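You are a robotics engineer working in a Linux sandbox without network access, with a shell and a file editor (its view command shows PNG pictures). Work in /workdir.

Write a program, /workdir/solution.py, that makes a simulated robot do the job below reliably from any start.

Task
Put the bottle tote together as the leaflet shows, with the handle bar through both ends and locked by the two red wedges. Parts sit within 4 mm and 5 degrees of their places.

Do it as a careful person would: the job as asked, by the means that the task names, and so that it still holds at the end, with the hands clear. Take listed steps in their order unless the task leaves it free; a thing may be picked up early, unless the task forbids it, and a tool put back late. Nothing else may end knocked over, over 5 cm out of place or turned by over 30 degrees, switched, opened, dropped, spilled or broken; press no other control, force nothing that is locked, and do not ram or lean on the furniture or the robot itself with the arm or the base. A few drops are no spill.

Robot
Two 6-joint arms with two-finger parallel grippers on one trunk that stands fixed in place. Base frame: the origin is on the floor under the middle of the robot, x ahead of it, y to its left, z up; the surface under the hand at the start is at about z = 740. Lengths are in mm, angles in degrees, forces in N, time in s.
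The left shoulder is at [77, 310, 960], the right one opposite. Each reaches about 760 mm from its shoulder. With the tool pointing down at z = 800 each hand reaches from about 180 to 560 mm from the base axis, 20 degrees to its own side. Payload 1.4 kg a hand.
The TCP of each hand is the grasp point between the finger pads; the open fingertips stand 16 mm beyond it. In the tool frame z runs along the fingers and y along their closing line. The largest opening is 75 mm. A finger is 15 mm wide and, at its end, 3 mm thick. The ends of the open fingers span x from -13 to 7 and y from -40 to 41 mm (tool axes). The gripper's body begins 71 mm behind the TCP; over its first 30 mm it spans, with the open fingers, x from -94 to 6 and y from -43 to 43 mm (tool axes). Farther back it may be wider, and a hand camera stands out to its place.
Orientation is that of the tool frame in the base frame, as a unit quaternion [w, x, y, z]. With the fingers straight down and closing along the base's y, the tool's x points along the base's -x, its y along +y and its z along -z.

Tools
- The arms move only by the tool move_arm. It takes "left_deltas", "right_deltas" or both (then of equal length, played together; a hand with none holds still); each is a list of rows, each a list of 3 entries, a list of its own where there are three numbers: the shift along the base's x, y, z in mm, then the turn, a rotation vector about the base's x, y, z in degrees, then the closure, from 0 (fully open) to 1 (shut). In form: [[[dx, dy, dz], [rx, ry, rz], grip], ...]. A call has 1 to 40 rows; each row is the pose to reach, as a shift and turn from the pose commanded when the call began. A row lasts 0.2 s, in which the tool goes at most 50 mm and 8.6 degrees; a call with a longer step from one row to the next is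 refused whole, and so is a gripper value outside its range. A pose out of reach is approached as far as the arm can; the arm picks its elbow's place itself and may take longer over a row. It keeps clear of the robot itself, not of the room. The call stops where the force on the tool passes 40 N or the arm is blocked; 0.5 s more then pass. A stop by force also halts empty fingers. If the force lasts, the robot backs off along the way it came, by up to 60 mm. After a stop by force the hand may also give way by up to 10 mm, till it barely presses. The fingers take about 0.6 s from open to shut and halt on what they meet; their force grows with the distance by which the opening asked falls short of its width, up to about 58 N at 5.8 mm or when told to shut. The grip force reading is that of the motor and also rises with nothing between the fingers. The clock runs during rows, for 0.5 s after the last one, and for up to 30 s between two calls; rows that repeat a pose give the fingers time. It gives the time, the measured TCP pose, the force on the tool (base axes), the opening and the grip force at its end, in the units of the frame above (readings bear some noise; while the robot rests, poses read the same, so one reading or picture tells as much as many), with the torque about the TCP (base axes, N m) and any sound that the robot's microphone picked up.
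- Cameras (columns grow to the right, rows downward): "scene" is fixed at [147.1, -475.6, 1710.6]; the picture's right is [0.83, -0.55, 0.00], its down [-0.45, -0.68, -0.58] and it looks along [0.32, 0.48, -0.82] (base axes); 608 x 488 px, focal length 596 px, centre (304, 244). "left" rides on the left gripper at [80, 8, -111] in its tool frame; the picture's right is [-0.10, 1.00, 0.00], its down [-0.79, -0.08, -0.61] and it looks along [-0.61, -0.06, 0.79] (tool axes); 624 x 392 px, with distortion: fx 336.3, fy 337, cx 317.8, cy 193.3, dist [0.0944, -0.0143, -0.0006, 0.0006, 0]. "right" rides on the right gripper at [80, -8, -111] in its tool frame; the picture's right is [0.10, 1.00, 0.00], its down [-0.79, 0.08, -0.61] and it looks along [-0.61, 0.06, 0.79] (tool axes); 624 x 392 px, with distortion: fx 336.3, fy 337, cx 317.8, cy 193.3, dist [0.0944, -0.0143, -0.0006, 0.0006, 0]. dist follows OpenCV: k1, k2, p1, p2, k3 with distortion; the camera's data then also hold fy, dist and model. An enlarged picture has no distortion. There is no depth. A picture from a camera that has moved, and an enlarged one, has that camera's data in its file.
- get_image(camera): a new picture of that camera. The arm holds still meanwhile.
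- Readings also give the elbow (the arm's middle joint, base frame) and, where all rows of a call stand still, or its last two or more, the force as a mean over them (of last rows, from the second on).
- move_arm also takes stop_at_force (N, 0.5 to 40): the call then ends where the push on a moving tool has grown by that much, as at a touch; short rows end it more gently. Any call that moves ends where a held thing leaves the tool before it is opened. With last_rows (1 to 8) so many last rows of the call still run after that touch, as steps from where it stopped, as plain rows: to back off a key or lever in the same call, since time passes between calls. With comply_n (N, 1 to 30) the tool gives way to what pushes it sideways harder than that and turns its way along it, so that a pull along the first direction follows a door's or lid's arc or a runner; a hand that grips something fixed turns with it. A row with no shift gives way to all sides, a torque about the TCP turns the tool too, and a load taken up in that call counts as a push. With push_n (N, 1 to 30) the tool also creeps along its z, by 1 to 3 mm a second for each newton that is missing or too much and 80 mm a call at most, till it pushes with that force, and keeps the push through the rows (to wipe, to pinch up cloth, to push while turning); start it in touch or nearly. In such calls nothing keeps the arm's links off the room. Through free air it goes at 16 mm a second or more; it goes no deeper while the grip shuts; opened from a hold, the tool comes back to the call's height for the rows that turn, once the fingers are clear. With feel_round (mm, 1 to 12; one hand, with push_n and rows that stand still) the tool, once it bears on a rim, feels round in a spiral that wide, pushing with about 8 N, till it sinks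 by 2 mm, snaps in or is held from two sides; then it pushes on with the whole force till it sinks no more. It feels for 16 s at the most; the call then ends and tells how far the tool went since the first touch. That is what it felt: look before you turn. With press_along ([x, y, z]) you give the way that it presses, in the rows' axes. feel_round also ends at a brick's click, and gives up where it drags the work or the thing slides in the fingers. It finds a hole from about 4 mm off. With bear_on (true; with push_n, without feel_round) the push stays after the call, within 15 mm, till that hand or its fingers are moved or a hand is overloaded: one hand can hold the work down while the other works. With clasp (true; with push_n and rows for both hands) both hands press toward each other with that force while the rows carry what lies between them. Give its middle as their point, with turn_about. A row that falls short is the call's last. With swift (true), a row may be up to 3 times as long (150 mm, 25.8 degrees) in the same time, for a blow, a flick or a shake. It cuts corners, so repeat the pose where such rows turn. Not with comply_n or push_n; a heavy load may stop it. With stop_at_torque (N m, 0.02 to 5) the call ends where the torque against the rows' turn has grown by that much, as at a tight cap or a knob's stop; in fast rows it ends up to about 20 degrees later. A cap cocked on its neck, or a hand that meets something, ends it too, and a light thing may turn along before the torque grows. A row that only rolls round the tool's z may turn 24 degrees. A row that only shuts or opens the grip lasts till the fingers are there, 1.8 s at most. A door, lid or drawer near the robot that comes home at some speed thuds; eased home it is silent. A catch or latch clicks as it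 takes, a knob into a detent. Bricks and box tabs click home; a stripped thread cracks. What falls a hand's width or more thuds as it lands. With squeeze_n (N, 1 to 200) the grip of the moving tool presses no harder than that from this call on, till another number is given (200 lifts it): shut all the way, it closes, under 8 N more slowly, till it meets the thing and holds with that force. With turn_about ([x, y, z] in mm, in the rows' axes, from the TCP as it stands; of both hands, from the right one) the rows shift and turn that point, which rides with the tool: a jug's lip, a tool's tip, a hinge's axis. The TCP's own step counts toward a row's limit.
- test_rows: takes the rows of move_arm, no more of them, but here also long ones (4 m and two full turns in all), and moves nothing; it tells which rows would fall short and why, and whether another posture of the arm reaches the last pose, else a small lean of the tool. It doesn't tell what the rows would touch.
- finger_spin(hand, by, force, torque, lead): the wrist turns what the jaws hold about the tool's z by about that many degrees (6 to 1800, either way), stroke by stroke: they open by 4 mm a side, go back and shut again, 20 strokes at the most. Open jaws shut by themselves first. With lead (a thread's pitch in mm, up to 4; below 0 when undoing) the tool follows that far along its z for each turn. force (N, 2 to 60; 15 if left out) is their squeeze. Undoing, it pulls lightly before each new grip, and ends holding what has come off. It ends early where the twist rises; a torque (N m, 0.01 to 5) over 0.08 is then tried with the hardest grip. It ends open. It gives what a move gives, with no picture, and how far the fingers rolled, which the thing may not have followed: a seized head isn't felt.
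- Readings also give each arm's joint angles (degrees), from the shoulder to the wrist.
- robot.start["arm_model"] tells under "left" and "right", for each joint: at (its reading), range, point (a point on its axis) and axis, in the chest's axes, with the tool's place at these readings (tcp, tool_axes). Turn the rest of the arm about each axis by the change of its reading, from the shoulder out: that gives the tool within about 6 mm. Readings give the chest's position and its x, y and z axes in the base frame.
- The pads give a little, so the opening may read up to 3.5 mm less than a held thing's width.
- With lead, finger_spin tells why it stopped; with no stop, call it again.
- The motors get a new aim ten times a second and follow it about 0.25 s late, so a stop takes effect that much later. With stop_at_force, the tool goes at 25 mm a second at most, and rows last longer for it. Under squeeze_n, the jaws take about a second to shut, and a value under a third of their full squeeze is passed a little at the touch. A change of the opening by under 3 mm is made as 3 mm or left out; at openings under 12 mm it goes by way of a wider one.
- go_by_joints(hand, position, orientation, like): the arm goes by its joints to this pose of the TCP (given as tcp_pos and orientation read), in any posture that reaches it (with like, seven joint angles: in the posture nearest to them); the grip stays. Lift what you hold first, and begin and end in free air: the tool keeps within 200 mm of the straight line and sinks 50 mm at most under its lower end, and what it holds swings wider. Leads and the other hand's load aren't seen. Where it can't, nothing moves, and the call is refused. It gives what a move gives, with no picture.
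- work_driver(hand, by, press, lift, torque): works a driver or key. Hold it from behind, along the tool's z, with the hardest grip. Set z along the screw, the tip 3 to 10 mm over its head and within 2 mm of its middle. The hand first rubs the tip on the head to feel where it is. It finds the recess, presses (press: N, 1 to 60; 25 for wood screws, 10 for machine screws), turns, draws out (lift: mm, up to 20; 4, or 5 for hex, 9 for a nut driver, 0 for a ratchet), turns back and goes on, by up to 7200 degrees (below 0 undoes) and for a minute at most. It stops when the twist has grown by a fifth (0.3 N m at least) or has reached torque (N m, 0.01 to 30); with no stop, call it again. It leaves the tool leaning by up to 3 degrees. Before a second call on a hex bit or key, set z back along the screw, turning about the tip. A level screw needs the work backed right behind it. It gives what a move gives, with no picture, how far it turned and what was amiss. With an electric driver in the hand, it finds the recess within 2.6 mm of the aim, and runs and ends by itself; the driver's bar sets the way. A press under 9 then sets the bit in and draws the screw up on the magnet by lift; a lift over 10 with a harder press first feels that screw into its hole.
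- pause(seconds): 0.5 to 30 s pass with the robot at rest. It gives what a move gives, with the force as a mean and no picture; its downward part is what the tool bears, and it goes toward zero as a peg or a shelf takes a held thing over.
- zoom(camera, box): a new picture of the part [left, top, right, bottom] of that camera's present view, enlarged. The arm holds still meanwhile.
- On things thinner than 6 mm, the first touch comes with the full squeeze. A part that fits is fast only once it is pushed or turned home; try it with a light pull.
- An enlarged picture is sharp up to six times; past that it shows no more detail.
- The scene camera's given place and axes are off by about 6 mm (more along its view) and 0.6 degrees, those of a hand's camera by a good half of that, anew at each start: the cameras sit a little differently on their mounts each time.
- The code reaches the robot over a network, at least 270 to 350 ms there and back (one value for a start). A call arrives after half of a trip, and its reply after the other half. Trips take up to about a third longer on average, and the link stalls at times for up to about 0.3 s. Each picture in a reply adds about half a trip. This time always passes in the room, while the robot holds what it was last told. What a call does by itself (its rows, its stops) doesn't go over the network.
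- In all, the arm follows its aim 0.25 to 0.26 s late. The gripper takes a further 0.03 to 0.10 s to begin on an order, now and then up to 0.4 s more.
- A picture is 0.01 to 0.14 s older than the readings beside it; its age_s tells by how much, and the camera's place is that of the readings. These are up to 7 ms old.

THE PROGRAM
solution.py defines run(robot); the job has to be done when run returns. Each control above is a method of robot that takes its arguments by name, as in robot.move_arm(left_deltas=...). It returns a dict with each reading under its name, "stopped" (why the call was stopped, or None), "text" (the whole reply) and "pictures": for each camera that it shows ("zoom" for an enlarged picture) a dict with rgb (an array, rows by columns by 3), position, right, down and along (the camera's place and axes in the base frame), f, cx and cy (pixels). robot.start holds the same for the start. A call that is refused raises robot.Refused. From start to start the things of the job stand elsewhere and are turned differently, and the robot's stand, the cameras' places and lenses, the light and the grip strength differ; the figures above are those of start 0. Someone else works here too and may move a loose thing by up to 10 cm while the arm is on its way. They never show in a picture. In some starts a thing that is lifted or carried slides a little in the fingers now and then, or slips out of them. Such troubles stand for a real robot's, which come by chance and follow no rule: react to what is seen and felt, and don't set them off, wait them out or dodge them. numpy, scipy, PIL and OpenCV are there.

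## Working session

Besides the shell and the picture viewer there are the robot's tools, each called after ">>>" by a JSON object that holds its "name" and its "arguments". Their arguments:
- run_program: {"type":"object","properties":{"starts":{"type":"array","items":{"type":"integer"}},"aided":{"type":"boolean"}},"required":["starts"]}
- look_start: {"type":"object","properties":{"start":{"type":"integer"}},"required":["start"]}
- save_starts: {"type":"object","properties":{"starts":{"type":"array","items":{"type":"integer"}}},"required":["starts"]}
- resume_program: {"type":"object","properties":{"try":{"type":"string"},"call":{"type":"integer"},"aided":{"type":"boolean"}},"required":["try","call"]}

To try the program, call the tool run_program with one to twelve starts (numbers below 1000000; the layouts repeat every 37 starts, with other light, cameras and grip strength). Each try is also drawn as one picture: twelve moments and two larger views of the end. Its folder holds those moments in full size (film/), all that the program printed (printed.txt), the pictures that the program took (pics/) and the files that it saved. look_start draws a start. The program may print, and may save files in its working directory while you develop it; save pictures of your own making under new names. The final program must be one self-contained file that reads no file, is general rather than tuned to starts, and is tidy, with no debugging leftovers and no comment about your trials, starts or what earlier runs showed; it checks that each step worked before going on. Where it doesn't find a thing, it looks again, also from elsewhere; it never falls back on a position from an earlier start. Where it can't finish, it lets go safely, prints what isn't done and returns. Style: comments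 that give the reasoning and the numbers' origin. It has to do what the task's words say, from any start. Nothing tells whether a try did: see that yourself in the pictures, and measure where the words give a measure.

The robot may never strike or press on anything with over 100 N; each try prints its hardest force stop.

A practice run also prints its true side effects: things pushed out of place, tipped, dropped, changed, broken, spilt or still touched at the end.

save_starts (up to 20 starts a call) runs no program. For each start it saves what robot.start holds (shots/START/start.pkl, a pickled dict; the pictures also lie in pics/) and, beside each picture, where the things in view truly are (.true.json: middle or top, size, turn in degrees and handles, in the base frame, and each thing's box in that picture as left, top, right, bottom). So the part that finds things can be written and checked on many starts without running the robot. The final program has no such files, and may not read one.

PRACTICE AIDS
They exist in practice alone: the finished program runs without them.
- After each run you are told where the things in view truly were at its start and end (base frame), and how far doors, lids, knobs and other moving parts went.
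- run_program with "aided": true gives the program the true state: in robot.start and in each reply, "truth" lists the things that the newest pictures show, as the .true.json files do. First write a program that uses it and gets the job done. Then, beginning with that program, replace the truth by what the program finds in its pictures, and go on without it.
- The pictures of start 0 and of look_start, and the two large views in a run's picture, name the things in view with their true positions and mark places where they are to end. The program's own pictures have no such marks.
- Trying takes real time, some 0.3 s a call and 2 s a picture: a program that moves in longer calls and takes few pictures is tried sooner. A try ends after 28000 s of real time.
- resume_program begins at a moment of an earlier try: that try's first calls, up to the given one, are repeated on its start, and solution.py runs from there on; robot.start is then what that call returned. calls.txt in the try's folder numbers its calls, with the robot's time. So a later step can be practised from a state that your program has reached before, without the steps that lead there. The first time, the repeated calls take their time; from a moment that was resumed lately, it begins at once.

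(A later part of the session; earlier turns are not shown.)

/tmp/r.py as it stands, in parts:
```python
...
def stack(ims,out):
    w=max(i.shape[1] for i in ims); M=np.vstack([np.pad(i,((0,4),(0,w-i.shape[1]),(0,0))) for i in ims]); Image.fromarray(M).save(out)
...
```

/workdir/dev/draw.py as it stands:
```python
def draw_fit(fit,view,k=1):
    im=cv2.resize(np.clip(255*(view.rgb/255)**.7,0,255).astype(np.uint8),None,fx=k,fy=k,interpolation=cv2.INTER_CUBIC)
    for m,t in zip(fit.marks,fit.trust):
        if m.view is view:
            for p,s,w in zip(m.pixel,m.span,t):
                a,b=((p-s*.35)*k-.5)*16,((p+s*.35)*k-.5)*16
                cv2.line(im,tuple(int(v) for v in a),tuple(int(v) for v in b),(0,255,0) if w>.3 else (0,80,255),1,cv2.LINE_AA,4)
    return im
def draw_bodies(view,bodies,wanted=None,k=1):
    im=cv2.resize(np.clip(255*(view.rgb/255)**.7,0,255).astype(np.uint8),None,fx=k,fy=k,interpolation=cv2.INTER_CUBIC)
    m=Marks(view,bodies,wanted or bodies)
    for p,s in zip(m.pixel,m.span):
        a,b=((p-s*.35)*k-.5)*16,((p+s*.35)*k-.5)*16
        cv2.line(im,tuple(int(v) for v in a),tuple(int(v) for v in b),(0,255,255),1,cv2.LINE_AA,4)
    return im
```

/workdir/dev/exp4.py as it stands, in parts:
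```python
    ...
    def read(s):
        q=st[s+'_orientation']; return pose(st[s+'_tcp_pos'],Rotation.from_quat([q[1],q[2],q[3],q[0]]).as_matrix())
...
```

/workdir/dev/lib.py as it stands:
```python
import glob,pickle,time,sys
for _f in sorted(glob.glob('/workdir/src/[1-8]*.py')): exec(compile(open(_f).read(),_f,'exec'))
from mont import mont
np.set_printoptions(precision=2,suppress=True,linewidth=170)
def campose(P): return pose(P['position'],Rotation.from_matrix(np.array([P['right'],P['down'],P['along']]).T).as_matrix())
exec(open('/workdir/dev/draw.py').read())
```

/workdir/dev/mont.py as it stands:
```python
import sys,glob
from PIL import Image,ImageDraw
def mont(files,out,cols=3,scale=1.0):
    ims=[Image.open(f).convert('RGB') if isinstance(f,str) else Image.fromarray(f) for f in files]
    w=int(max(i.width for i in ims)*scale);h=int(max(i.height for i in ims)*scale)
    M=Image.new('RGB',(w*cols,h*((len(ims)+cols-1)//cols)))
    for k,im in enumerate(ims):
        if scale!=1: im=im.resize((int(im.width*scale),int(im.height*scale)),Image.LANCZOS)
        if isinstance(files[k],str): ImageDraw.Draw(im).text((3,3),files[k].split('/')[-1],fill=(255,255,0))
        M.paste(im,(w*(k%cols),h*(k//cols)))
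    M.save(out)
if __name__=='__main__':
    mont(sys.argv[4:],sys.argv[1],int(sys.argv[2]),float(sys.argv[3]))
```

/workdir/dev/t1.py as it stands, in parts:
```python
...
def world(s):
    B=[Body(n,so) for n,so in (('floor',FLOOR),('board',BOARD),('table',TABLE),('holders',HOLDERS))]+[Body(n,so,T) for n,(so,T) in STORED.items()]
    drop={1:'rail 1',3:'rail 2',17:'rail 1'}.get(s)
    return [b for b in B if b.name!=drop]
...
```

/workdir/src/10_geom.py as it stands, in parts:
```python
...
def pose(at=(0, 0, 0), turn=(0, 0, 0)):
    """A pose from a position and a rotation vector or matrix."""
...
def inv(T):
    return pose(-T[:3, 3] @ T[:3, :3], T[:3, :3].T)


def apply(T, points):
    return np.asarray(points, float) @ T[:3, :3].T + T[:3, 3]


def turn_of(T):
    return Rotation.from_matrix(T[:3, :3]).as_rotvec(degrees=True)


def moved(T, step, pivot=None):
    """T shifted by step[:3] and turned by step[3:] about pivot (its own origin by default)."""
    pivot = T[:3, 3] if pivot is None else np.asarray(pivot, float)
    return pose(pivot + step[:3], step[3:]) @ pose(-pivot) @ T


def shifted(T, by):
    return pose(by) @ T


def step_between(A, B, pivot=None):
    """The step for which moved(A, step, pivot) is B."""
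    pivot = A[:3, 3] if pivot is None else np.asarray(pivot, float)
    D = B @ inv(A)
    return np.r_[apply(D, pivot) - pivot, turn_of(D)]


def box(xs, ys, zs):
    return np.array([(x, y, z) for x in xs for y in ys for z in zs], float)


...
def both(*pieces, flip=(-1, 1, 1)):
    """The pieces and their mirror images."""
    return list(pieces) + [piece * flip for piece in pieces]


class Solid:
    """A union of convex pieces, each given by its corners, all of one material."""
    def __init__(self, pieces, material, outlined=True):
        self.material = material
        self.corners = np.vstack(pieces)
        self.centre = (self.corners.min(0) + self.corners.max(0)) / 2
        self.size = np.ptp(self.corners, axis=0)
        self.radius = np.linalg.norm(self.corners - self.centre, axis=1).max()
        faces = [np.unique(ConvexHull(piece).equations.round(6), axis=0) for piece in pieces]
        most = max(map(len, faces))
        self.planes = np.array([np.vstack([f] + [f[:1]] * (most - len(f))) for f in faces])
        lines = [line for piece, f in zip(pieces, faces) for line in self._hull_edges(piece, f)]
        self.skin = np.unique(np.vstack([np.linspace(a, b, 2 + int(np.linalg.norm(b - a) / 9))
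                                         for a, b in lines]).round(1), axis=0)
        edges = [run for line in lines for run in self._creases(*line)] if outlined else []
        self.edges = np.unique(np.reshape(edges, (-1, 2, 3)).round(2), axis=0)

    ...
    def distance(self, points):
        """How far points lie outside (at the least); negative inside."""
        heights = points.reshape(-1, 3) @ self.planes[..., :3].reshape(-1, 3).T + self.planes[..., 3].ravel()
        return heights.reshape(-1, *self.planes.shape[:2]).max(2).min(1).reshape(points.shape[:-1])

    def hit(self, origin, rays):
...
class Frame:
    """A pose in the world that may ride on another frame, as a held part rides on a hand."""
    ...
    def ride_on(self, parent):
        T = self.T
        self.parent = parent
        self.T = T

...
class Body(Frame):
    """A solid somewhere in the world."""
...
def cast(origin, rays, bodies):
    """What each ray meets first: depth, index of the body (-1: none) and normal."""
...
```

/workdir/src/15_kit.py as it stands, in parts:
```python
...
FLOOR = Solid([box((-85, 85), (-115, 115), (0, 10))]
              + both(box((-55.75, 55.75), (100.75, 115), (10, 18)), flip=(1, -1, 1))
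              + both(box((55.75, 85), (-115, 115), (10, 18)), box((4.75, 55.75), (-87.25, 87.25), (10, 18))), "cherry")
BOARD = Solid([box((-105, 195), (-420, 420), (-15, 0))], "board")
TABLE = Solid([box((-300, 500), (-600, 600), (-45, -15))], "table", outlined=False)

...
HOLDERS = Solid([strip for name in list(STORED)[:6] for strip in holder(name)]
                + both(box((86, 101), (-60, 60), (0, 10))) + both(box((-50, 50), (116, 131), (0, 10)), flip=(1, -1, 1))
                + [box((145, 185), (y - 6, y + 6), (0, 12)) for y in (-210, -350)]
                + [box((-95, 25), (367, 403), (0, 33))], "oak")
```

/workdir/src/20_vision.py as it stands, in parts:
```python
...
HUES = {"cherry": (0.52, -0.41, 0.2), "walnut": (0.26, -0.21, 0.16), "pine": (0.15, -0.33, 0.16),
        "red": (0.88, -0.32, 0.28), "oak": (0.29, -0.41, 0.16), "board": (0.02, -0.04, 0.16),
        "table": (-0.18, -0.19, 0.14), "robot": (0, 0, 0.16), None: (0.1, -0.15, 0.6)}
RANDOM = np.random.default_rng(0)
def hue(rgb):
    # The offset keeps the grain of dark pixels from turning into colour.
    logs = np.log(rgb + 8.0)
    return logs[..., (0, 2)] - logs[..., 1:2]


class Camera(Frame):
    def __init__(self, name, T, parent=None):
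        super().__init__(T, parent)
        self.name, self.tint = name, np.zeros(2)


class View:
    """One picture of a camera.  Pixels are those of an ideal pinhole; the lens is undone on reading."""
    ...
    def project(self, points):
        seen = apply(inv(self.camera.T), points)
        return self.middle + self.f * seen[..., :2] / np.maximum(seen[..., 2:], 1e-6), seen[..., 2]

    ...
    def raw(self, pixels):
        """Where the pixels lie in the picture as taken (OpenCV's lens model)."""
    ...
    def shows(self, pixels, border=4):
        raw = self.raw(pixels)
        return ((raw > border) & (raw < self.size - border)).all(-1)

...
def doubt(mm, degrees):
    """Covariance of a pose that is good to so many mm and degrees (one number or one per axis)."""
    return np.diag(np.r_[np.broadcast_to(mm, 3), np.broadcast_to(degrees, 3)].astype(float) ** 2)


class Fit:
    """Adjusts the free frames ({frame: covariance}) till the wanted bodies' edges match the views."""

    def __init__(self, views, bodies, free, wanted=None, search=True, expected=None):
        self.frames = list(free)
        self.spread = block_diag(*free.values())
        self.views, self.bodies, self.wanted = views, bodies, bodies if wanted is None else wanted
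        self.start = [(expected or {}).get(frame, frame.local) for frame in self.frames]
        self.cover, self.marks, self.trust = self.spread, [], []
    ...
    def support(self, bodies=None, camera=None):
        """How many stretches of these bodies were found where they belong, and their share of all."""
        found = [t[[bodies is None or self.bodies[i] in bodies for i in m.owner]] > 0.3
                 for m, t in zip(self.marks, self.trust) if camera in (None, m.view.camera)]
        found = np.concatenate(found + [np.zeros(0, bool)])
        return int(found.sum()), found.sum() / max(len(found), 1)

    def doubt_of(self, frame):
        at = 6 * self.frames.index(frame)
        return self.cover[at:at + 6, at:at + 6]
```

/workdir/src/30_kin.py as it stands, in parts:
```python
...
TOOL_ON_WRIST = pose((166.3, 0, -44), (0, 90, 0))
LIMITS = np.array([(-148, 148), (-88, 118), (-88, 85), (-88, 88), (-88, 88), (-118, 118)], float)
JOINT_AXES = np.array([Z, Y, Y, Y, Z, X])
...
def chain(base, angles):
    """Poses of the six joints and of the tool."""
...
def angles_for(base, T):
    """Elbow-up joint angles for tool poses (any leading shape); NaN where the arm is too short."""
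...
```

View /tmp/a.png

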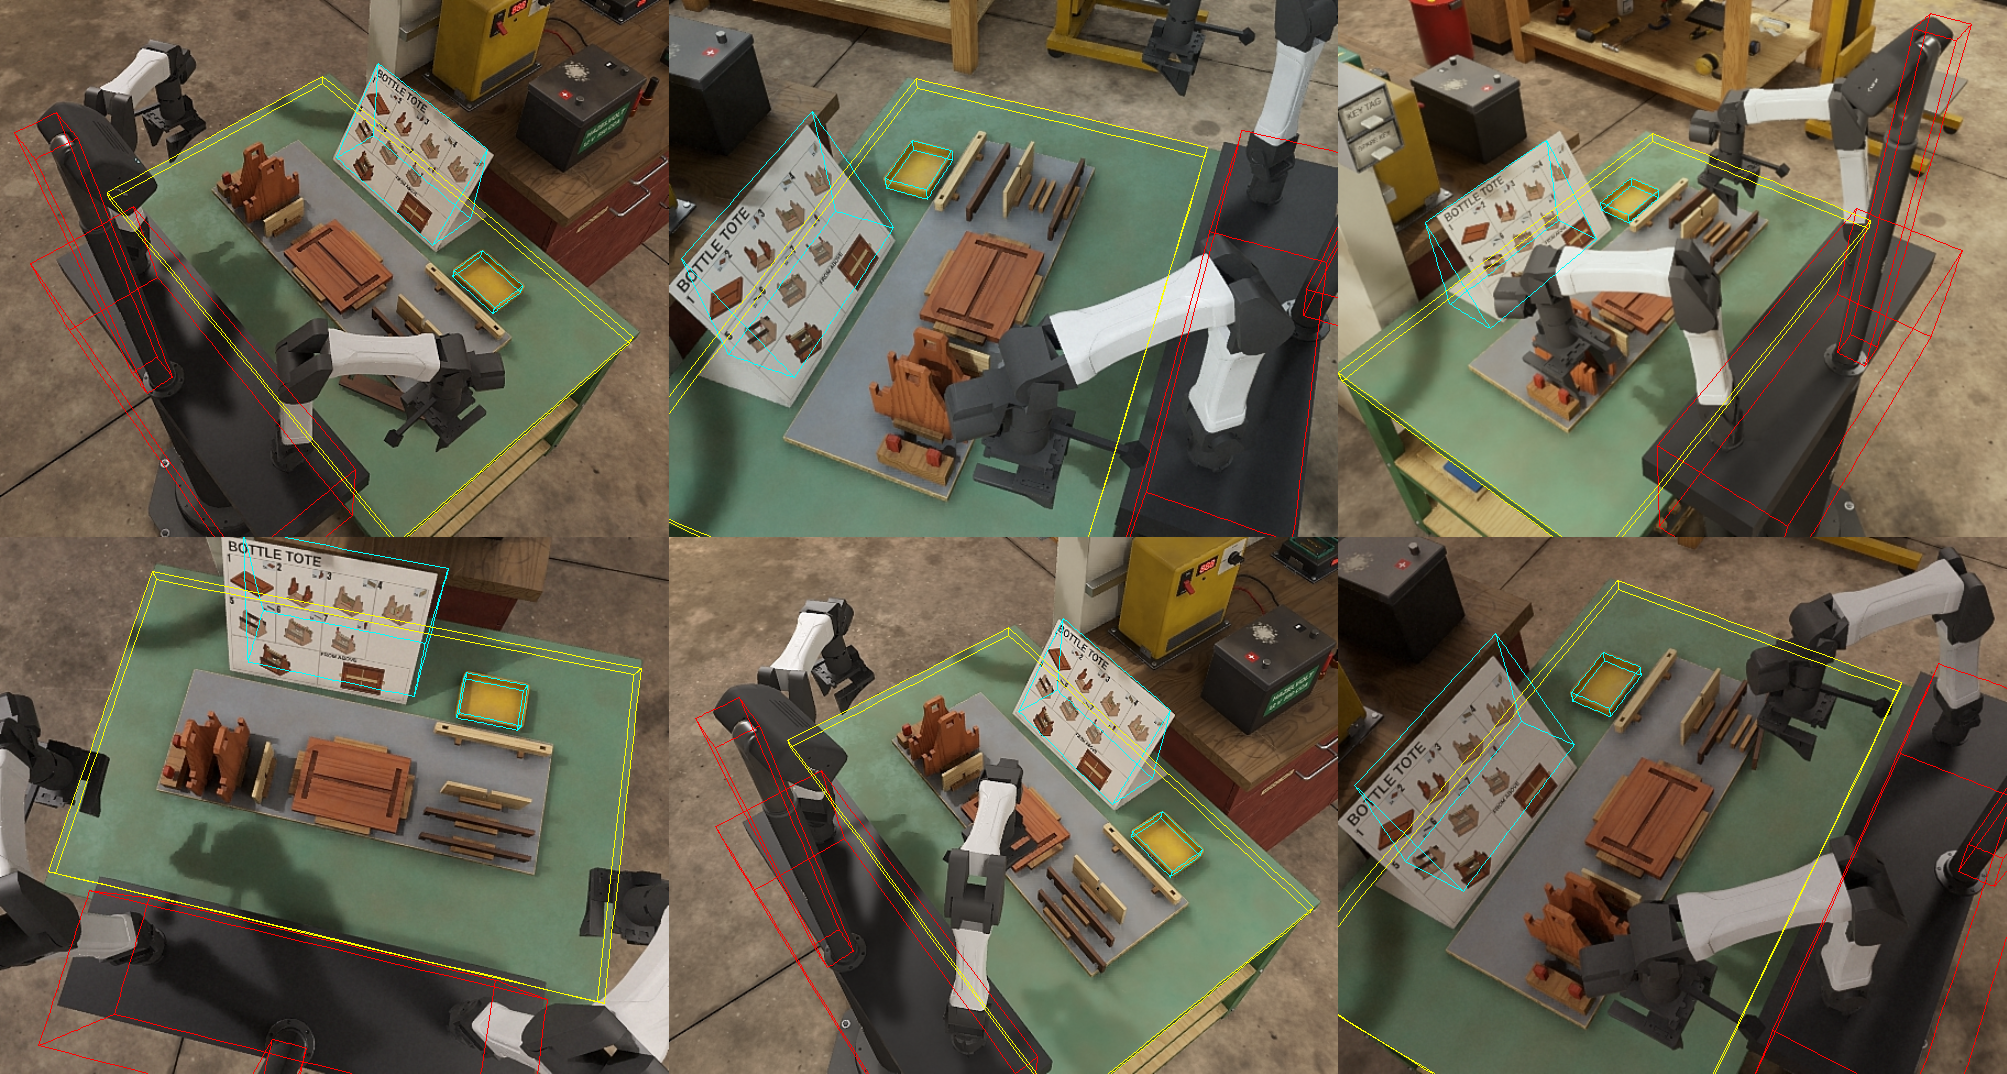

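```bash
cd /workdir && python3 - <<'E'
import re
p='src/15_kit.py'; s=open(p).read()
s=s.replace('''both(box((86, 101), (-60, 60), (0, 10))) + both(box((-50, 50), (116, 131), (0, 10)), flip=(1, -1, 1))''','''both(box((86, 101), (-60, 60), (0, 12))) + both(box((-50, 50), (116, 131), (0, 12)), flip=(1, -1, 1))''')
s=s.replace("box((145, 185), (y - 6","box((143, 187), (y - 6")
s=s.replace('''TABLE = Solid([box((-300, 500), (-600, 600), (-45, -15))], "table", outlined=False)''','''TABLE = Solid([box((-330, 430), (-600, 600), (-45, -15))], "table", outlined=False)
# The leaflet's stand and the scrap pan behind the board, drawn large enough to hold them wherever they stand.
PROPS = Solid([np.vstack([box((220, 400), (-135, 355), (-15,)), box((355, 400), (-135, 355), (265,))]),
               box((210, 320), (-345, -195), (-15, 16))], None, outlined=False)''')
open(p,'w').write(s)

p='src/10_geom.py'; s=open(p).read()
s=s.replace('''        self.material = material
''','''        self.pieces, self.material = pieces, material
''')
s+='''class Obstacles:
    """Solids at fixed poses, laid out for quick tests of how far other solids stay from them."""

    def __init__(self, placed):
        most = max(solid.planes.shape[1] for solid, _ in placed)
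        self.planes = np.concatenate([np.pad(solid.planes, ((0, 0), (0, most - solid.planes.shape[1]), (0, 0)), "edge")
                                      @ inv(T) for solid, T in placed])
        pieces = [apply(T, piece) for solid, T in placed for piece in solid.pieces]
        self.low, self.high = np.array([p.min(0) for p in pieces]), np.array([p.max(0) for p in pieces])
        self.skin = np.vstack([apply(T, solid.skin) for solid, T in placed]).T.copy()

    def gap(self, placed, enough):
        """The least distance of the placed solids from these, counted no farther than enough."""
        least = enough
        for solid, T in placed:
            corners = apply(T, solid.corners)
            low, high = corners.min(0) - least, corners.max(0) + least
            planes = self.planes[((self.low < high) & (self.high > low)).all(1)]
            if len(planes):
                planes = planes @ T
                least = min(least, (planes[..., :3] @ solid.skin.T + planes[..., 3:]).max(1).min())
                near = self.skin[:, ((self.skin > low[:, None]) & (self.skin < high[:, None])).all(0)]
                if near.size:
                    least = min(least, solid.distance((near.T - T[:3, 3]) @ T[:3, :3]).min())
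            if least < -3:
                break
        return least


'''
s=s.replace('''        heights = points.reshape(-1, 3) @ self.planes[..., :3].reshape(-1, 3).T + self.planes[..., 3].ravel()
        return heights.reshape(-1, *self.planes.shape[:2]).max(2).min(1).reshape(points.shape[:-1])
''','''        heights = self.planes[..., :3] @ points.reshape(-1, 3).T + self.planes[..., 3:]
        return heights.max(1).min(0).reshape(points.shape[:-1])
''')
open(p,'w').write(s)

p='src/30_kin.py'; s=open(p).read()
s=s.replace('''LIMITS = np.array([(-148, 148), (-88, 118), (-88, 85), (-88, 88), (-88, 88), (-118, 118)], float)''','''# The elbow's limit is set 14 degrees short of the straight arm, which leaves 4 mm of reach for corrections.
LIMITS = np.array([(-148, 148), (-88, 118), (-62, 85), (-88, 88), (-88, 88), (-118, 118)], float)''')
s+='''def finger(side):
    """A finger with its inner face at y = 0, from its sections (z, back edge, thickness)."""
    sections = [box((back, 6.5), (0, side * thick), (z,))
                for z, back, thick in ((16, -4.5, 3), (-12, -28, 6.5), (-46, -63, 19), (-53, -94, 22), (-62, -94, 22))]
    return Solid([np.vstack(pair) for pair in zip(sections, sections[1:])], "robot")


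# The robot's shape, measured in enlarged pictures: the fingers closely, the rest a little too large.
FINGERS = [finger(1), finger(-1)]
PALM = Solid([box((-95, 8), (-43, 43), (-86, -62)), box((-95, -15), (-29, 29), (-112, -86)),
              box((-73, -15), (-29, 29), (-192, -112)), box((-15, 72), (-12, 12), (-128, -114)),
              box((70, 105), (-22, 22), (-137, -101))], "robot", outlined=False)
LIMBS = [Solid([piece], "robot", outlined=False) for piece in (
    box((-35, 35), (-42, 42), (60, 300)),
    np.vstack([box((-38, 38), (-45, 45), (-35, 92)), box((210, 278), (-40, 40), (28, 92))]),
    np.vstack([box((-32, 32), (-40, 40), (-32, 32)), box((42, 106), (-32, 32), (-32, 82))]))]
TRUNK = Solid([box((-90, 155), (-445, 445), (600, 900)), box((-95, -20), (-35, 35), (900, 1380)),
               box((-95, 90), (-70, 70), (1380, 1700))], "robot", outlined=False)
SHOULDERS = {"left": np.array([60, 300, 960.0]), "right": np.array([60, -300, 960.0])}
WIDE_OPEN = 75.0


def hand_at(T, opening):
    return [(solid, shifted(T, side * T[:3, 1] * opening / 2)) for solid, side in zip(FINGERS, (1, -1))] + [(PALM, T)]


'''
open(p,'w').write(s)
E
cat > dev/t7.py <<'E'
from lib import *
from t1 import world
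D=pickle.load(open('dev/hand1.pkl','rb'))
ims=[];ims2=[]
for s,(o,camT,scene,rows) in D.items():
  for side in SHOULDERS:
    rr=[r for r in rows if r['side']==side]; out=[]
    for k,r in enumerate(rr[:12]):
        e=r['e']; op=e['read'][side+'_opening']
        hand=Frame(r['T']); c=Camera(side,r['mount'],hand); H=[Body('h',so,T,hand) for so,T in hand_at(np.eye(4),op)]
        v=View(c,e['wide']); f=Fit([v],H,{c:doubt(3.5,.4)},wanted=H[:2])
        d=step_between(r['mount'],c.local); out.append(d)
        if s==0 and side=='left': print(op,d,f.support())
        if s==0 and side=='left' and k<3: ims.append(draw_fit(f,v,2)[240:,300:950])
        if s in(0,7) and 'scene' in e and k<4 and side=='left':
            P=chain(SHOULDERS[side],angles_for(SHOULDERS[side],shifted(r['T'],o)))
            L=H+[Body('l',so,shifted(T,-o)) for so,T in zip(LIMBS,P[1:4])]
            vs=View(Camera('s',camT),e['scene']); im=np.clip(255*(vs.rgb/255)**.6,0,255).astype(np.uint8)
            for b in L:
                for p in vs.project(apply(b.T,b.solid.skin))[0]: cv2.circle(im,tuple(int(x) for x in p),1,(255,255,0),-1)
            ims2.append(im)
    print(s,side,np.median(out,0),np.std(out,0), rr[0]['mount'][:3,3], turn_of(rr[0]['mount']))
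mont(ims+ims2[:3],'/tmp/a.png',3)
E
python3 dev/t7.py
```

```text
74.9 [-5.07 -1.64  4.53  0.39  0.19 -0.05] (28, np.float64(0.45901639344262296))
38.0 [-3.35 -1.51 -0.43 -0.06 -0.1   0.04] (16, np.float64(0.42105263157894735))
14.9 [-1.79 -0.25 -1.73  0.01  0.03 -0.01] (12, np.float64(0.4))
74.6 [-3.68  0.39  4.54 -0.03  0.06  0.01] (29, np.float64(0.4603174603174603))
74.6 [-5.14 -2.36  4.26  0.49  0.16 -0.12] (26, np.float64(0.4126984126984127))
37.6 [-2.11 -2.63 -2.29 -0.12  0.05  0.12] (15, np.float64(0.39473684210526316))
14.9 [-1.08 -0.04 -1.45 -0.02  0.03  0.01] (12, np.float64(0.4))
74.9 [-5.31 -2.36  3.85  0.12  0.05 -0.03] (30, np.float64(0.47619047619047616))
74.9 [-3.75 -0.16  3.78  0.24 -0.02 -0.08] (31, np.float64(0.49206349206349204))
38.0 [-3.32 -1.86 -0.21 -0.01  0.03  0.03] (14, np.float64(0.3684210526315789))
14.9 [-1.82 -0.04 -1.05  0.03 -0.01 -0.01] (10, np.float64(0.3333333333333333))
74.6 [-5.11 -1.16  4.08  0.21  0.09 -0.04] (28, np.float64(0.45901639344262296))
0 left [-3.52 -1.33  1.79  0.02  0.04 -0.01] [1.44 1.03 2.74 0.18 0.07 0.06] [  80.95    8.66 -110.77] [-28.21 -31.29  91.82]
0 right [ 0.35  1.25  0.86  0.04  0.1  -0.03] [0.65 0.64 1.13 0.12 0.11 0.07] [  80.96   -7.26 -112.08] [-30.57 -27.78  81.16]
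7 left [ 0.55 -0.18 -4.67  0.13  0.1  -0.03] [1.93 0.74 2.3  0.18 0.12 0.06] [  79.28    9.16 -109.78] [-28.38 -31.43  91.71]
7 right [-0.61 -1.39 -0.1   0.08  0.09  0.02] [1.09 0.75 1.3  0.17 0.1  0.06] [  79.02   -7.28 -112.02] [-30.45 -27.68  81.16]
5 left [-2.05  1.95 -4.32  0.23  0.1  -0.1 ] [1.36 0.78 1.33 0.19 0.11 0.08] [  80.77    9.12 -110.68] [-28.26 -31.37  91.82]
5 right [-1.16  3.78  1.45 -0.25  0.13 -0.09] [0.77 0.47 1.26 0.14 0.1  0.04] [  81.59   -8.64 -111.51] [-30.59 -27.66  80.94]
16 left [-3.65 -0.16  1.34  0.03  0.06 -0.02] [0.63 0.86 2.45 0.14 0.09 0.08] [  79.6     7.72 -110.2 ] [-28.47 -31.43  91.76]
16 right [-3.   -1.68 -0.9   0.05  0.05  0.03] [0.99 0.7  0.87 0.13 0.08 0.05] [  80.58   -8.11 -111.84] [-30.6  -27.82  81.11]
```

View /tmp/a.png

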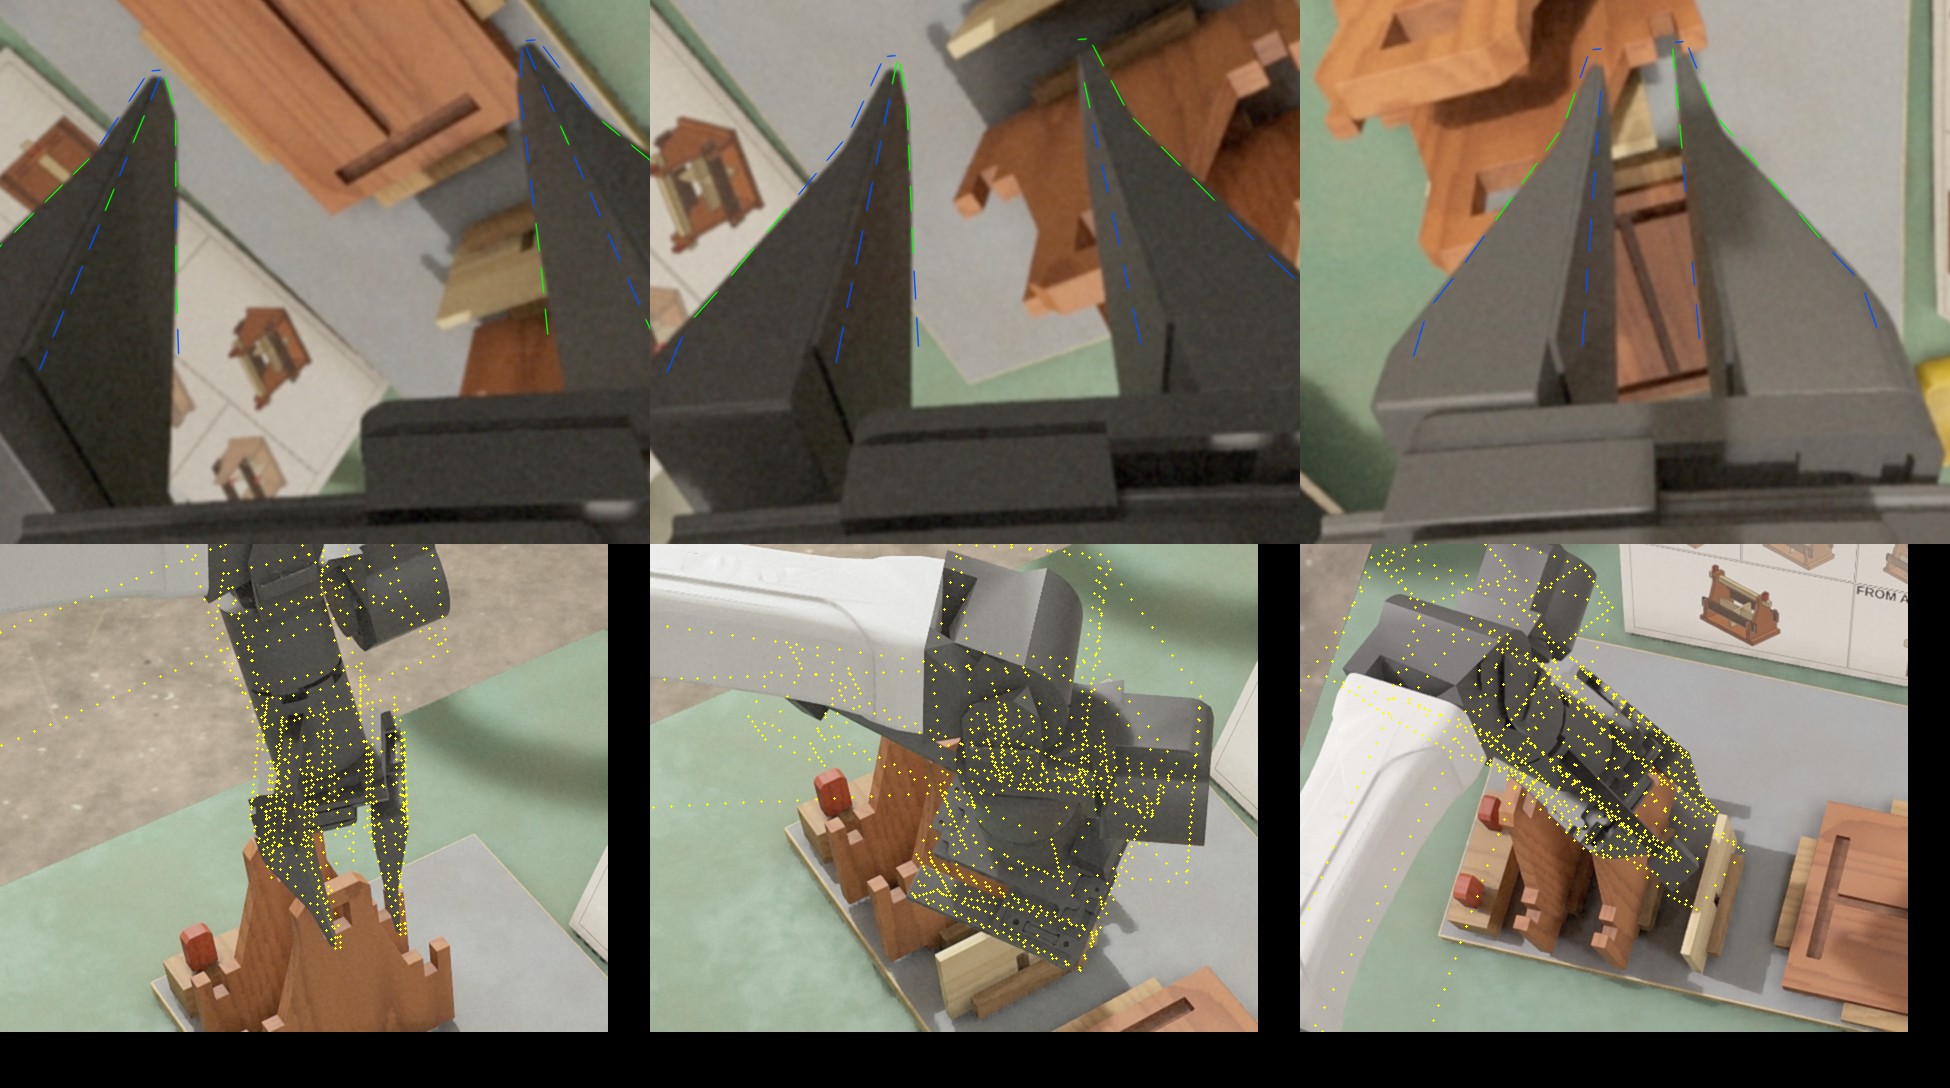

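```bash
cd /workdir && cat > dev/t8.py <<'E'
from lib import *
from scipy.optimize import least_squares
D=pickle.load(open('dev/hand1.pkl','rb'))
def model(side,q,x):
    return chain(SHOULDERS[side]+x[6:9],q+x[:6])[-1]
sig=np.r_[[2.5]*6,[10]*3,[3.5]*3,[.4]*3]
for s,(o,camT,scene,rows) in D.items():
  for side in SHOULDERS:
    rr=[r for r in rows if r['side']==side]
    M0=pose(np.mean([r['mount'][:3,3] for r in rr],0),Rotation.from_matrix([r['mount'][:3,:3] for r in rr]).mean().as_matrix())
    def res(x,rr,raw=False):
        out=[]
        for r in rr:
            C=shifted(model(side,r['a'],x),-o)@moved(M0,x[9:15]); Ct=r['T']@r['mount']
            d=step_between(C,Ct,apply(r['T'],(0,0,-100)))
            out.append(d if raw else np.linalg.solve(np.linalg.cholesky(r['cov']*2+doubt(.6,.12)),d))
        return np.array(out) if raw else np.r_[np.ravel(out),x/sig]
    x=least_squares(res,np.zeros(15),args=(rr,)).x; x5=least_squares(res,np.zeros(15),args=(rr[:5],)).x
    # tips
    W=[r['e']['wide'] for r in rr if r['e']['read'][side+'_opening']>74]
    g=np.percentile([cv2.GaussianBlur(w['rgb'].astype(np.float32),(0,0),.6).max(2) for w in W],75,axis=0)
    v=View(Camera('c',M0),W[0]); tips=[]
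    for sg in (1,-1):
        p=v.raw(v.project(np.array([5,sg*38.7,15.5]))[0]); a,b=int(p[0]),int(p[1])
        sub=cv2.resize(g[b-25:b+25,a-22:a+22],None,fx=5,fy=5,interpolation=cv2.INTER_CUBIC)
        thr=(np.percentile(sub,3)+np.median(sub[:40]))/2
        n,lab,stt,_=cv2.connectedComponentsWithStats((sub<thr).astype(np.uint8)); k=1+stt[1:,4].argmax()
        yy,xx=np.nonzero(lab==k); top=yy.min(); tips.append(((xx[yy<top+8].mean()+.5)/5+a-22,(top+.5)/5+b-25))
    def r2(t):
        v.camera.T=moved(M0,np.r_[t,x[12:15]])
        return (v.raw(v.project(np.array([[5,38.7,15.5],[5,-38.7,15.5]]))[0])-tips).ravel()
    t=least_squares(r2,np.zeros(3))
    print(s,side,'kin',x[9:15],'kin5',x5[9:12],'tips',t.x,np.abs(t.fun).max().round(1),'| rms',res(x,rr,True).std(0),'pred5',np.sqrt((res(x5,rr[5:],True)**2).mean(0)),'shift',x[6:9],'off',x[:6].round(1))
E
python3 dev/t8.py
```

```text
0 left kin [-2.92 -1.72 -0.51  0.05  0.14  0.02] kin5 [-2.56 -2.   -1.71] tips [-4.53 -1.78  3.87] 0.3 | rms [0.52 0.82 0.69 0.2  0.12 0.14] pred5 [1.25 1.04 0.8  0.22 0.21 0.16] shift [ 4.73 -0.26 -5.54] off [-0.2 -0.4 -0.2  1.5  0.7 -0.7]
0 right kin [ 3.11  0.51 -2.   -0.04  0.21 -0.1 ] kin5 [2.37 0.63 1.61] tips [0.51 0.93 1.94] 0.2 | rms [0.73 0.82 0.87 0.15 0.09 0.14] pred5 [0.86 1.19 1.15 0.23 0.16 0.16] shift [ 6.36  2.04 -0.66] off [-0.6 -0.2  0.7  1.   1.4 -3.3]
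7 left kin [ 4.93 -0.21 -9.08 -0.21 -0.02  0.02] kin5 [ 4.57 -0.17 -7.92] tips [ 3.48 -0.22 -6.51] 0.3 | rms [0.63 0.62 0.81 0.17 0.14 0.15] pred5 [1.02 0.7  0.84 0.19 0.23 0.17] shift [-9.74  0.73 -0.32] off [ 0.2 -0.3  0.1 -2.2 -0.6  0.2]
7 right kin [ 2.57 -1.24 -3.47  0.39 -0.16 -0.08] kin5 [ 1.95 -1.29 -1.3 ] tips [ 0.23 -0.74 -0.05] 0.3 | rms [0.52 0.9  0.68 0.14 0.14 0.17] pred5 [1.   1.07 0.92 0.22 0.16 0.17] shift [11.32  2.35 -0.9 ] off [-0.5  0.1  0.4  2.5  0.9 -4.2]
5 left kin [ 0.98  1.77 -6.35 -0.04 -0.55 -0.03] kin5 [ 1.73  2.1  -3.03] tips [-0.41  1.68 -4.86] 0.4 | rms [0.9  1.05 1.06 0.2  0.27 0.18] pred5 [1.24 1.89 1.07 0.18 0.44 0.17] shift [13.59 -0.5  -8.55] off [ 0.2 -0.1 -1.3  4.9 -0.7  0.8]
5 right kin [ 2.05  3.86 -2.52  0.34 -0.06 -0.2 ] kin5 [ 2.76  2.83 -2.15] tips [-0.44  4.63  1.1 ] 0.1 | rms [0.8  0.79 0.78 0.18 0.14 0.13] pred5 [1.45 1.18 0.88 0.24 0.19 0.18] shift [ 2.61  3.37 -3.97] off [-0.2 -0.  -0.4  1.3 -0.1 -3.5]
16 left kin [-2.67  0.24  2.12  0.31 -0.17  0.02] kin5 [-2.58  0.06  0.45] tips [-4.33  0.02  5.03] 0.1 | rms [0.57 0.86 0.72 0.18 0.14 0.14] pred5 [0.83 1.42 0.95 0.23 0.22 0.17] shift [-23.37  -3.58  -2.16] off [ 0.8 -0.2 -0.6 -4.7 -1.1  1.3]
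16 right kin [-0.23 -2.41 -4.07 -0.06 -0.14  0.17] kin5 [-0.23 -1.81 -4.35] tips [-2.93 -1.75  0.5 ] 0.1 | rms [0.88 0.86 0.86 0.32 0.11 0.12] pred5 [1.34 1.19 1.06 0.38 0.14 0.13] shift [ 5.73  0.34 -0.75] off [-0.2 -0.1  0.6  0.9 -0.5  4. ]
```

```bash
cd /workdir && python3 - <<'E'
p='src/30_kin.py'; s=open(p).read()
s=s.replace("box((-35, 35), (-42, 42), (60, 300)),","box((-35, 35), (-42, 42), (130, 300)),")
s=s.replace('''               box((-95, 90), (-70, 70), (1380, 1700))], "robot", outlined=False)''','''               box((-95, 90), (-70, 70), (1380, 1700))]
              + both(box((15, 115), (255, 345), (900, 1000)), flip=(1, -1, 1)), "robot", outlined=False)''')
s=s.replace('''    return Solid([np.vstack(pair) for pair in zip(sections, sections[1:])], "robot")''','''    return Solid([np.vstack(pair) for pair in zip(sections, sections[1:])], "robot", outlined=False)''')
open(p,'w').write(s)

p='src/10_geom.py'; s=open(p).read()
s=s.replace('''def box(xs''','''def between(A, B, count):
    """count evenly spaced poses on the straight way from A to B, B being the last."""
    step = step_between(A, B)
    return [moved(A, step * (k + 1) / count) for k in range(count)]


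def box(xs''',1)
open(p,'w').write(s)

p='src/20_vision.py'; s=open(p).read()
s=s.replace('''class Fit:''','''def doubt_about(T, cover, pivot):
    """A covariance that is given in the axes of T and about its origin, for steps about pivot instead."""
    R = T[:3, :3]
    carry = np.block([[R, np.radians(np.cross(R.T, pivot - T[:3, 3])).T], [np.zeros((3, 3)), R]])
    return carry @ cover @ carry.T


def placement(picture):
    """The camera's pose in the robot's frame, as the picture's data give it."""
    axes = np.array([picture["right"], picture["down"], picture["along"]]).T
    return pose(picture["position"], Rotation.from_matrix(axes).as_matrix())


class Fit:''')
s=s.replace('''    def __init__(self, name, T, parent=None):
        super().__init__(T, parent)
        self.name, self.tint = name, np.zeros(2)

''','''    def __init__(self, name, T, parent=None, picture=None):
        super().__init__(T, parent)
        self.name, self.tint = name, np.zeros(2)
        self.whole = picture and View(self, picture)

    def window(self, points):
        """The box of the picture's shape that takes in the points; None if their middle is out of sight."""
        view = self.whole
        pixels, depth = view.project(points)
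        if depth.min() < 20 or not view.shows(pixels.mean(0), 10):
            return None
        low, high = np.clip(view.raw(pixels).min(0), 0, view.size), np.clip(view.raw(pixels).max(0), 0, view.size)
        half = view.size / 2 * np.clip(((high - low) / view.size).max(), 1 / 6, 1)  # sharp up to six times
        middle = np.clip((low + high) / 2, half, view.size - half)
        return [int(edge) for edge in np.r_[middle - half, middle + half]]

''')
s=s.replace('''    def doubt_of(self, frame):''','''    def learn_tints(self):
        """Each camera has a colour cast of its own; the faces beside the edges that were found give it."""
        for marks, trust, best in zip(self.marks, self.trust, self.best):
            sides = marks.sides[np.arange(len(best)), best]
            known = (trust > 0.3)[:, None] & (marks.looks[..., 2] < 0.3) & (sides.mean(2) > 50)
            if known.sum() > 60:
                camera = marks.view.camera
                camera.tint = (camera.tint + np.median((hue(sides) - marks.looks[..., :2])[known], axis=0)) / 2

    def doubt_of(self, frame):''')
open(p,'w').write(s)
E
cat > src/25_search.py <<'E'
# ---------------------------------------------------------------------------
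# Searching by colour, for what may be too far from its expected place for the
# edges to lock on: the board at the start, and parts that lie about.
# ---------------------------------------------------------------------------

UPRIGHTS = Rotation.create_group("O").as_matrix()  # the 24 ways of putting a box down


def hue_misfit(view, colours, looks):
    return (np.linalg.norm(hue(colours) - view.camera.tint - looks[..., :2], axis=-1) / looks[..., 2]) ** 2


def likely_stands(view, bodies, height):
    """Poses of the robot in the world at which the view's colours match the bodies as seen from above.

    The view's camera is still in the robot's frame; height is that of the board."""
    above = np.array([0, 0, 3000.0])
    rays = box(np.arange(-160, 250, 22), np.arange(-470, 480, 22), (0,)) - above
    reach, which, _ = cast(above, rays, bodies)
    points = above + reach[:, None] * rays
    looks = np.array([HUES[body.solid.material] for body in bodies])[which]
    places = box(np.arange(300, 700, 10), np.arange(-250, 260, 10), (height,))
    found = []
    for yaw in range(-24, 25, 3):
        pixels, _ = view.project(apply(pose(turn=Z * yaw), points) + places[:, None])
        score = (np.exp(-hue_misfit(view, view.colours(pixels), looks)) * view.shows(pixels)).sum(1)
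        found.append((score.max(), yaw, places[score.argmax()]))
    return [inv(pose(place, Z * yaw)) for _, yaw, place in sorted(found, reverse=True)[:3]]


class Stains:
    """Where a view shows a material that the known bodies don't account for."""

    GRID = 3  # px

    def __init__(self, view, bodies, material):
        self.view = view
        self.pixels = np.stack(np.meshgrid(*(np.arange(0, n, self.GRID) + 1.5 for n in view.size)), -1)
        depth, which, _ = cast(view.camera.T[:3, 3], view.rays(self.pixels), bodies)
        self.depth = depth.reshape(self.pixels.shape[:2])
        looks = np.array([HUES[b.solid.material] for b in bodies] + [HUES[None]])[which.reshape(self.depth.shape)]
        colours = view.colours(self.pixels)
        sought = hue_misfit(view, colours, np.array(HUES[material]))
        # From 1 for the sought colour where another was expected, to -1 for any other colour.
        self.worth = np.clip(np.minimum(hue_misfit(view, colours, looks), 2.5) + 0.15 - 1.5 * sought, -1, 1)
        self.worth *= view.shows(self.pixels) & np.isfinite(self.depth) & (looks[..., 2] < 0.3)

    def at(self, points):
        pixels, depth = self.view.project(points)
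        column, row = np.moveaxis(np.clip(pixels / self.GRID, 0, np.subtract(self.depth.shape[::-1], 1)).astype(int), -1, 0)
        return self.worth[row, column] * (depth > 30) * (depth < self.depth[row, column] + 6)

    def draw(self, count):
        """Points that could be what stains the view, at up to 100 mm before the known surfaces."""
        chance = cv2.erode(np.maximum(self.worth, 0), np.ones((2, 2))).ravel() ** 2 + 1e-9
        drawn = RANDOM.choice(len(chance), count, p=chance / chance.sum())
        depth = np.minimum(self.depth.ravel()[drawn], 3000) - 100 * RANDOM.random(count) ** 2
        return self.view.camera.T[:3, 3] + depth[:, None] * self.view.rays(self.pixels.reshape(-1, 2)[drawn])


def likely_poses(solid, views, bodies):
    """Poses at which the solid fills the stains of all the views, by breeding from the best of many guesses."""
    stains = [Stains(view, bodies, solid.material) for view in views]
    inside = solid.centre + solid.size * (RANDOM.random((2000, 3)) - 0.5)
    inside = inside[solid.distance(inside) < -0.5][:120] - solid.centre
    surfaces = [body for body in bodies if body.solid in (TABLE, BOARD, FLOOR)]

    def ranked(turns, centres):
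        points = inside @ turns.transpose(0, 2, 1) + centres[:, None]
        sunk = sum(body.solid.distance(apply(inv(body.T), points[:, :30])) < -2 for body in surfaces)
        score = sum(stain.at(points).mean(1) for stain in stains) - len(stains) * (sunk + (points[:, :30, 2] < -40)).mean(1)
        order = np.argsort(-score)
        return turns[order], centres[order], score[order]

    centres = np.vstack([stain.draw(6000 // len(stains)) for stain in stains])
    count = len(centres)
    turns = (Rotation.from_rotvec(Z * RANDOM.uniform(0, 7, (count, 1))).as_matrix() @ UPRIGHTS[RANDOM.integers(24, size=count)])
    centres -= (turns @ inside[RANDOM.integers(len(inside), size=count), :, None])[..., 0]
    turns, centres, score = ranked(turns, centres)
    for kept in (400, 300, 200, 150, 100, 80, 60, 60, 60, 60, 60, 60):
        parents = RANDOM.integers(kept, size=2000)
        vigour = 10 ** RANDOM.uniform(-1.2, 0, (2000, 1))
        # A part looks much the same when it is turned over, so a share of the offspring is.
        flips = UPRIGHTS[RANDOM.integers(24, size=2000)]
        flips[RANDOM.random(2000) > 0.3] = np.eye(3)
        nudges = Rotation.from_rotvec(vigour * RANDOM.normal(size=(2000, 3)) * (10, 10, 20), degrees=True).as_matrix()
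        turns, centres, score = ranked(
            np.concatenate([turns[:kept], nudges @ turns[parents] @ flips]),
            np.concatenate([centres[:kept], centres[parents] + vigour * RANDOM.normal(size=(2000, 3)) * (18, 18, 8)]))
    best = pose(centres[0], turns[0])
    overturned = [best @ pose(turn=turn) @ pose(-solid.centre) for turn in (0 * X, 90 * X, 180 * X, 270 * X)]
    return overturned if score[0] > 0.1 else []


E
cat > src/40_arm.py <<'E'
class Trouble(Exception):
    """A step didn't go as planned; the caller takes stock and tries again."""


class Arm(Frame):
    """One arm.  As a frame it is the true pose of the tool in the world.

    The readings are up to 6 degrees off.  Most of that is explained by constant errors, which a Kalman
    filter learns from the pictures of the hand's camera; the rest holds only near the last picture."""

    OFFSETS, SHOULDER, MOUNT, REST = slice(0, 6), slice(6, 9), slice(9, 15), slice(15, 21)
    SPREAD = np.r_[[2.5] * 6, [12] * 3, [3.5] * 3, [0.4] * 3, [1.0] * 3, [0.25] * 3]
    LEVERS = np.array([8, 8, 6, 4, 3.5, 3])  # about how many mm the hand and its load move per degree of a joint

    def __init__(self, robot, side, stand):
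        super().__init__(pivot=(0, 0, -100))
        self.robot, self.side, self.stand = robot, side, stand
        self.errors, self.cover = np.zeros(21), np.diag(self.SPREAD ** 2)
        self.load, self.reading, self.lag = None, None, np.zeros(6)
        self._read(robot.start)
        self.aim, self.asked = self.reading, self.opening
        picture = robot.start["pictures"][side]
        self.mount = inv(self.reading) @ placement(picture)
        self.camera = Camera(side, self.mount, self, picture)
        self.bodies = [Body(side, solid, parent=self) for solid in FINGERS + [PALM] + LIMBS]
        self.refresh()

    def _read(self, reply):
        w, x, y, z = reply[self.side + "_orientation"]
        self.reading = pose(reply[self.side + "_tcp_pos"], Rotation.from_quat([x, y, z, w]).as_matrix())
        self.opening = reply[self.side + "_opening"]
        # The joint readings are given to a tenth of a degree only; the pose gives the angles more finely.
        self.angles = angles_for(SHOULDERS[self.side], self.reading)
        if np.isnan(self.angles).any():
            swing, shoulder, _, elbow, pitch, yaw, roll = reply[self.side + "_joint angles"]
            self.angles = np.array([-swing, shoulder, elbow - 90, pitch, yaw - 90, -roll])

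    def refresh(self):
        self.T = self.links(self.angles)[-1]
        self.camera.local = moved(self.mount, self.errors[self.MOUNT])
        for body, (_, T) in zip(self.bodies, self.shape(self.angles, self.opening)):
            body.T = T

    def links(self, angles, errors=None):
        """True poses of the joints and the tool for angles as read."""
        errors = self.errors if errors is None else errors
        poses = [self.stand @ T for T in chain(SHOULDERS[self.side] + errors[self.SHOULDER], angles + errors[self.OFFSETS])]
        return poses[:-1] + [poses[-1] @ pose(*errors[self.REST].reshape(2, 3))]

    def angles_for(self, T):
        """The angles that would be read with the tool truly at T."""
        T = inv(self.stand) @ T @ inv(pose(*self.errors[self.REST].reshape(2, 3)))
        return angles_for(SHOULDERS[self.side] + self.errors[self.SHOULDER], T) - self.errors[self.OFFSETS]

    def shape(self, angles, opening):
        poses = self.links(angles)
        return hand_at(poses[-1], opening) + list(zip(LIMBS, poses[1:4]))

    def _view_slopes(self):
        """How the camera moves, as a step of this frame, per unit of each error."""
        nudged = [self.links(self.angles, errors)[-1] @ moved(self.mount, errors[self.MOUNT])
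                  for errors in self.errors + 0.01 * np.eye(21)]
        return np.array([step_between(self.camera.T, T, self.centre) for T in nudged]).T / 0.01

    def doubt(self):
        slopes = self._view_slopes()
        return slopes @ self.cover @ slopes.T

    def learn(self, cover):
        """Take in that a fit has put the camera where it is now, with this covariance."""
        seen, load = self.camera.T, self.load and self.load.T
        self.refresh()
        slopes = self._view_slopes()
        prior = slopes @ self.cover @ slopes.T
        gain = self.cover @ slopes.T @ np.linalg.inv(prior)
        self.cover = self.cover - gain @ (prior - cover) @ gain.T
        for _ in range(3):
            self.errors = self.errors + gain @ step_between(self.camera.T, seen, self.centre)
            self.refresh()
        if self.load:
            self.load.T = load
        self._forget(6)

    def _forget(self, travel):
        """What the model misses is alike over about 200 mm of travel."""
        keep = np.ones(21)
        keep[self.REST] = np.exp(-travel / 200)
        self.cover = self.cover * np.outer(keep, keep) + np.diag((1 - keep ** 2) * self.SPREAD ** 2)
        return keep

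    def move(self, angles=(), opening=None, rest=0, **options):
        """Run through the joint angles, one to a row, with the lag allowed for; then stay for rest rows."""
        self.asked = self.asked if opening is None else opening
        if np.isnan(angles).any():
            raise Trouble(f"the {self.side} arm can't reach there")
        aims = [self.aim]
        for row in angles:
            aim = moved(chain(SHOULDERS[self.side], row)[-1], self.lag)
            step = step_between(aims[-1], aim)
            # A row may go 50 mm and 8.6 degrees.
            aims += between(aims[-1], aim, 1 + int(max(np.linalg.norm(step[:3]) / 45, np.linalg.norm(step[3:]) / 8)))
        aims = aims[1:] + [aims[-1]] * rest
        for batch in np.array_split(aims, 1 + (len(aims) - 1) // 40):
            steps = [step_between(self.aim, aim).round(3).tolist() for aim in batch]
            rows = [[step[:3], step[3:], float(np.clip(1 - self.asked / WIDE_OPEN, 0, 1))] for step in steps]
            reply = self.robot.move_arm(**{self.side + "_deltas": rows}, **options)
            before, self.aim = self.angles, batch[-1]
            self._read(reply)
            self.errors = self.errors * self._forget(np.linalg.norm((self.angles - before) * self.LEVERS))
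            self.refresh()
            if reply["stopped"] or "out of reach" in reply["text"]:
                # The command now stands about where the arm does.
                self.aim, self.lag = self.reading, np.zeros(6)
            if self.load and self.opening < THINNEST:
                self.let_go()
                raise Trouble("the part slipped out of the fingers")
            if reply["stopped"] or "out of reach" in reply["text"]:
                raise Trouble(f"the {self.side} arm was stopped: {reply['stopped'] or 'out of reach'}")

    def slide(self, poses, pace=6, **options):
        """Take the tool on straight lines through true poses, at pace mm a row."""
        path = [self.T]
        for T in poses:
            step = step_between(path[-1], T)
            path += between(path[-1], T, 1 + int(np.linalg.norm(step * (1, 1, 1, 2, 2, 2)) / pace))
        self.move(self.angles_for(np.array(path[1:])), **options)

    def allow_for_lag(self, share=0.6, but_along=np.zeros(3)):
        """Friction leaves the arm 1 to 3 mm short of its aim, by much the same in the next small move."""
        change = step_between(self.reading, self.aim) - self.lag
        along = but_along @ self.stand[:3, :3]
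        change[:3] -= along * (along @ change[:3])
        self.lag = np.clip(self.lag + share * change, -self.MOST_LAG, self.MOST_LAG)

    MOST_LAG = np.array([4, 4, 8, 1.2, 1.2, 1.2])

    def hold(self, part):
        self.load = part
        part.ride_on(self)

    def let_go(self):
        if self.load.parent is self:
            self.load.ride_on(None)
        self.load = None


E
cat >> src/15_kit.py <<'E'

THINNEST = 3.5  # the dividers are 8 mm thick and the opening may read 3.5 mm less: below this the hand is empty


E
```

```text
(no output)
```

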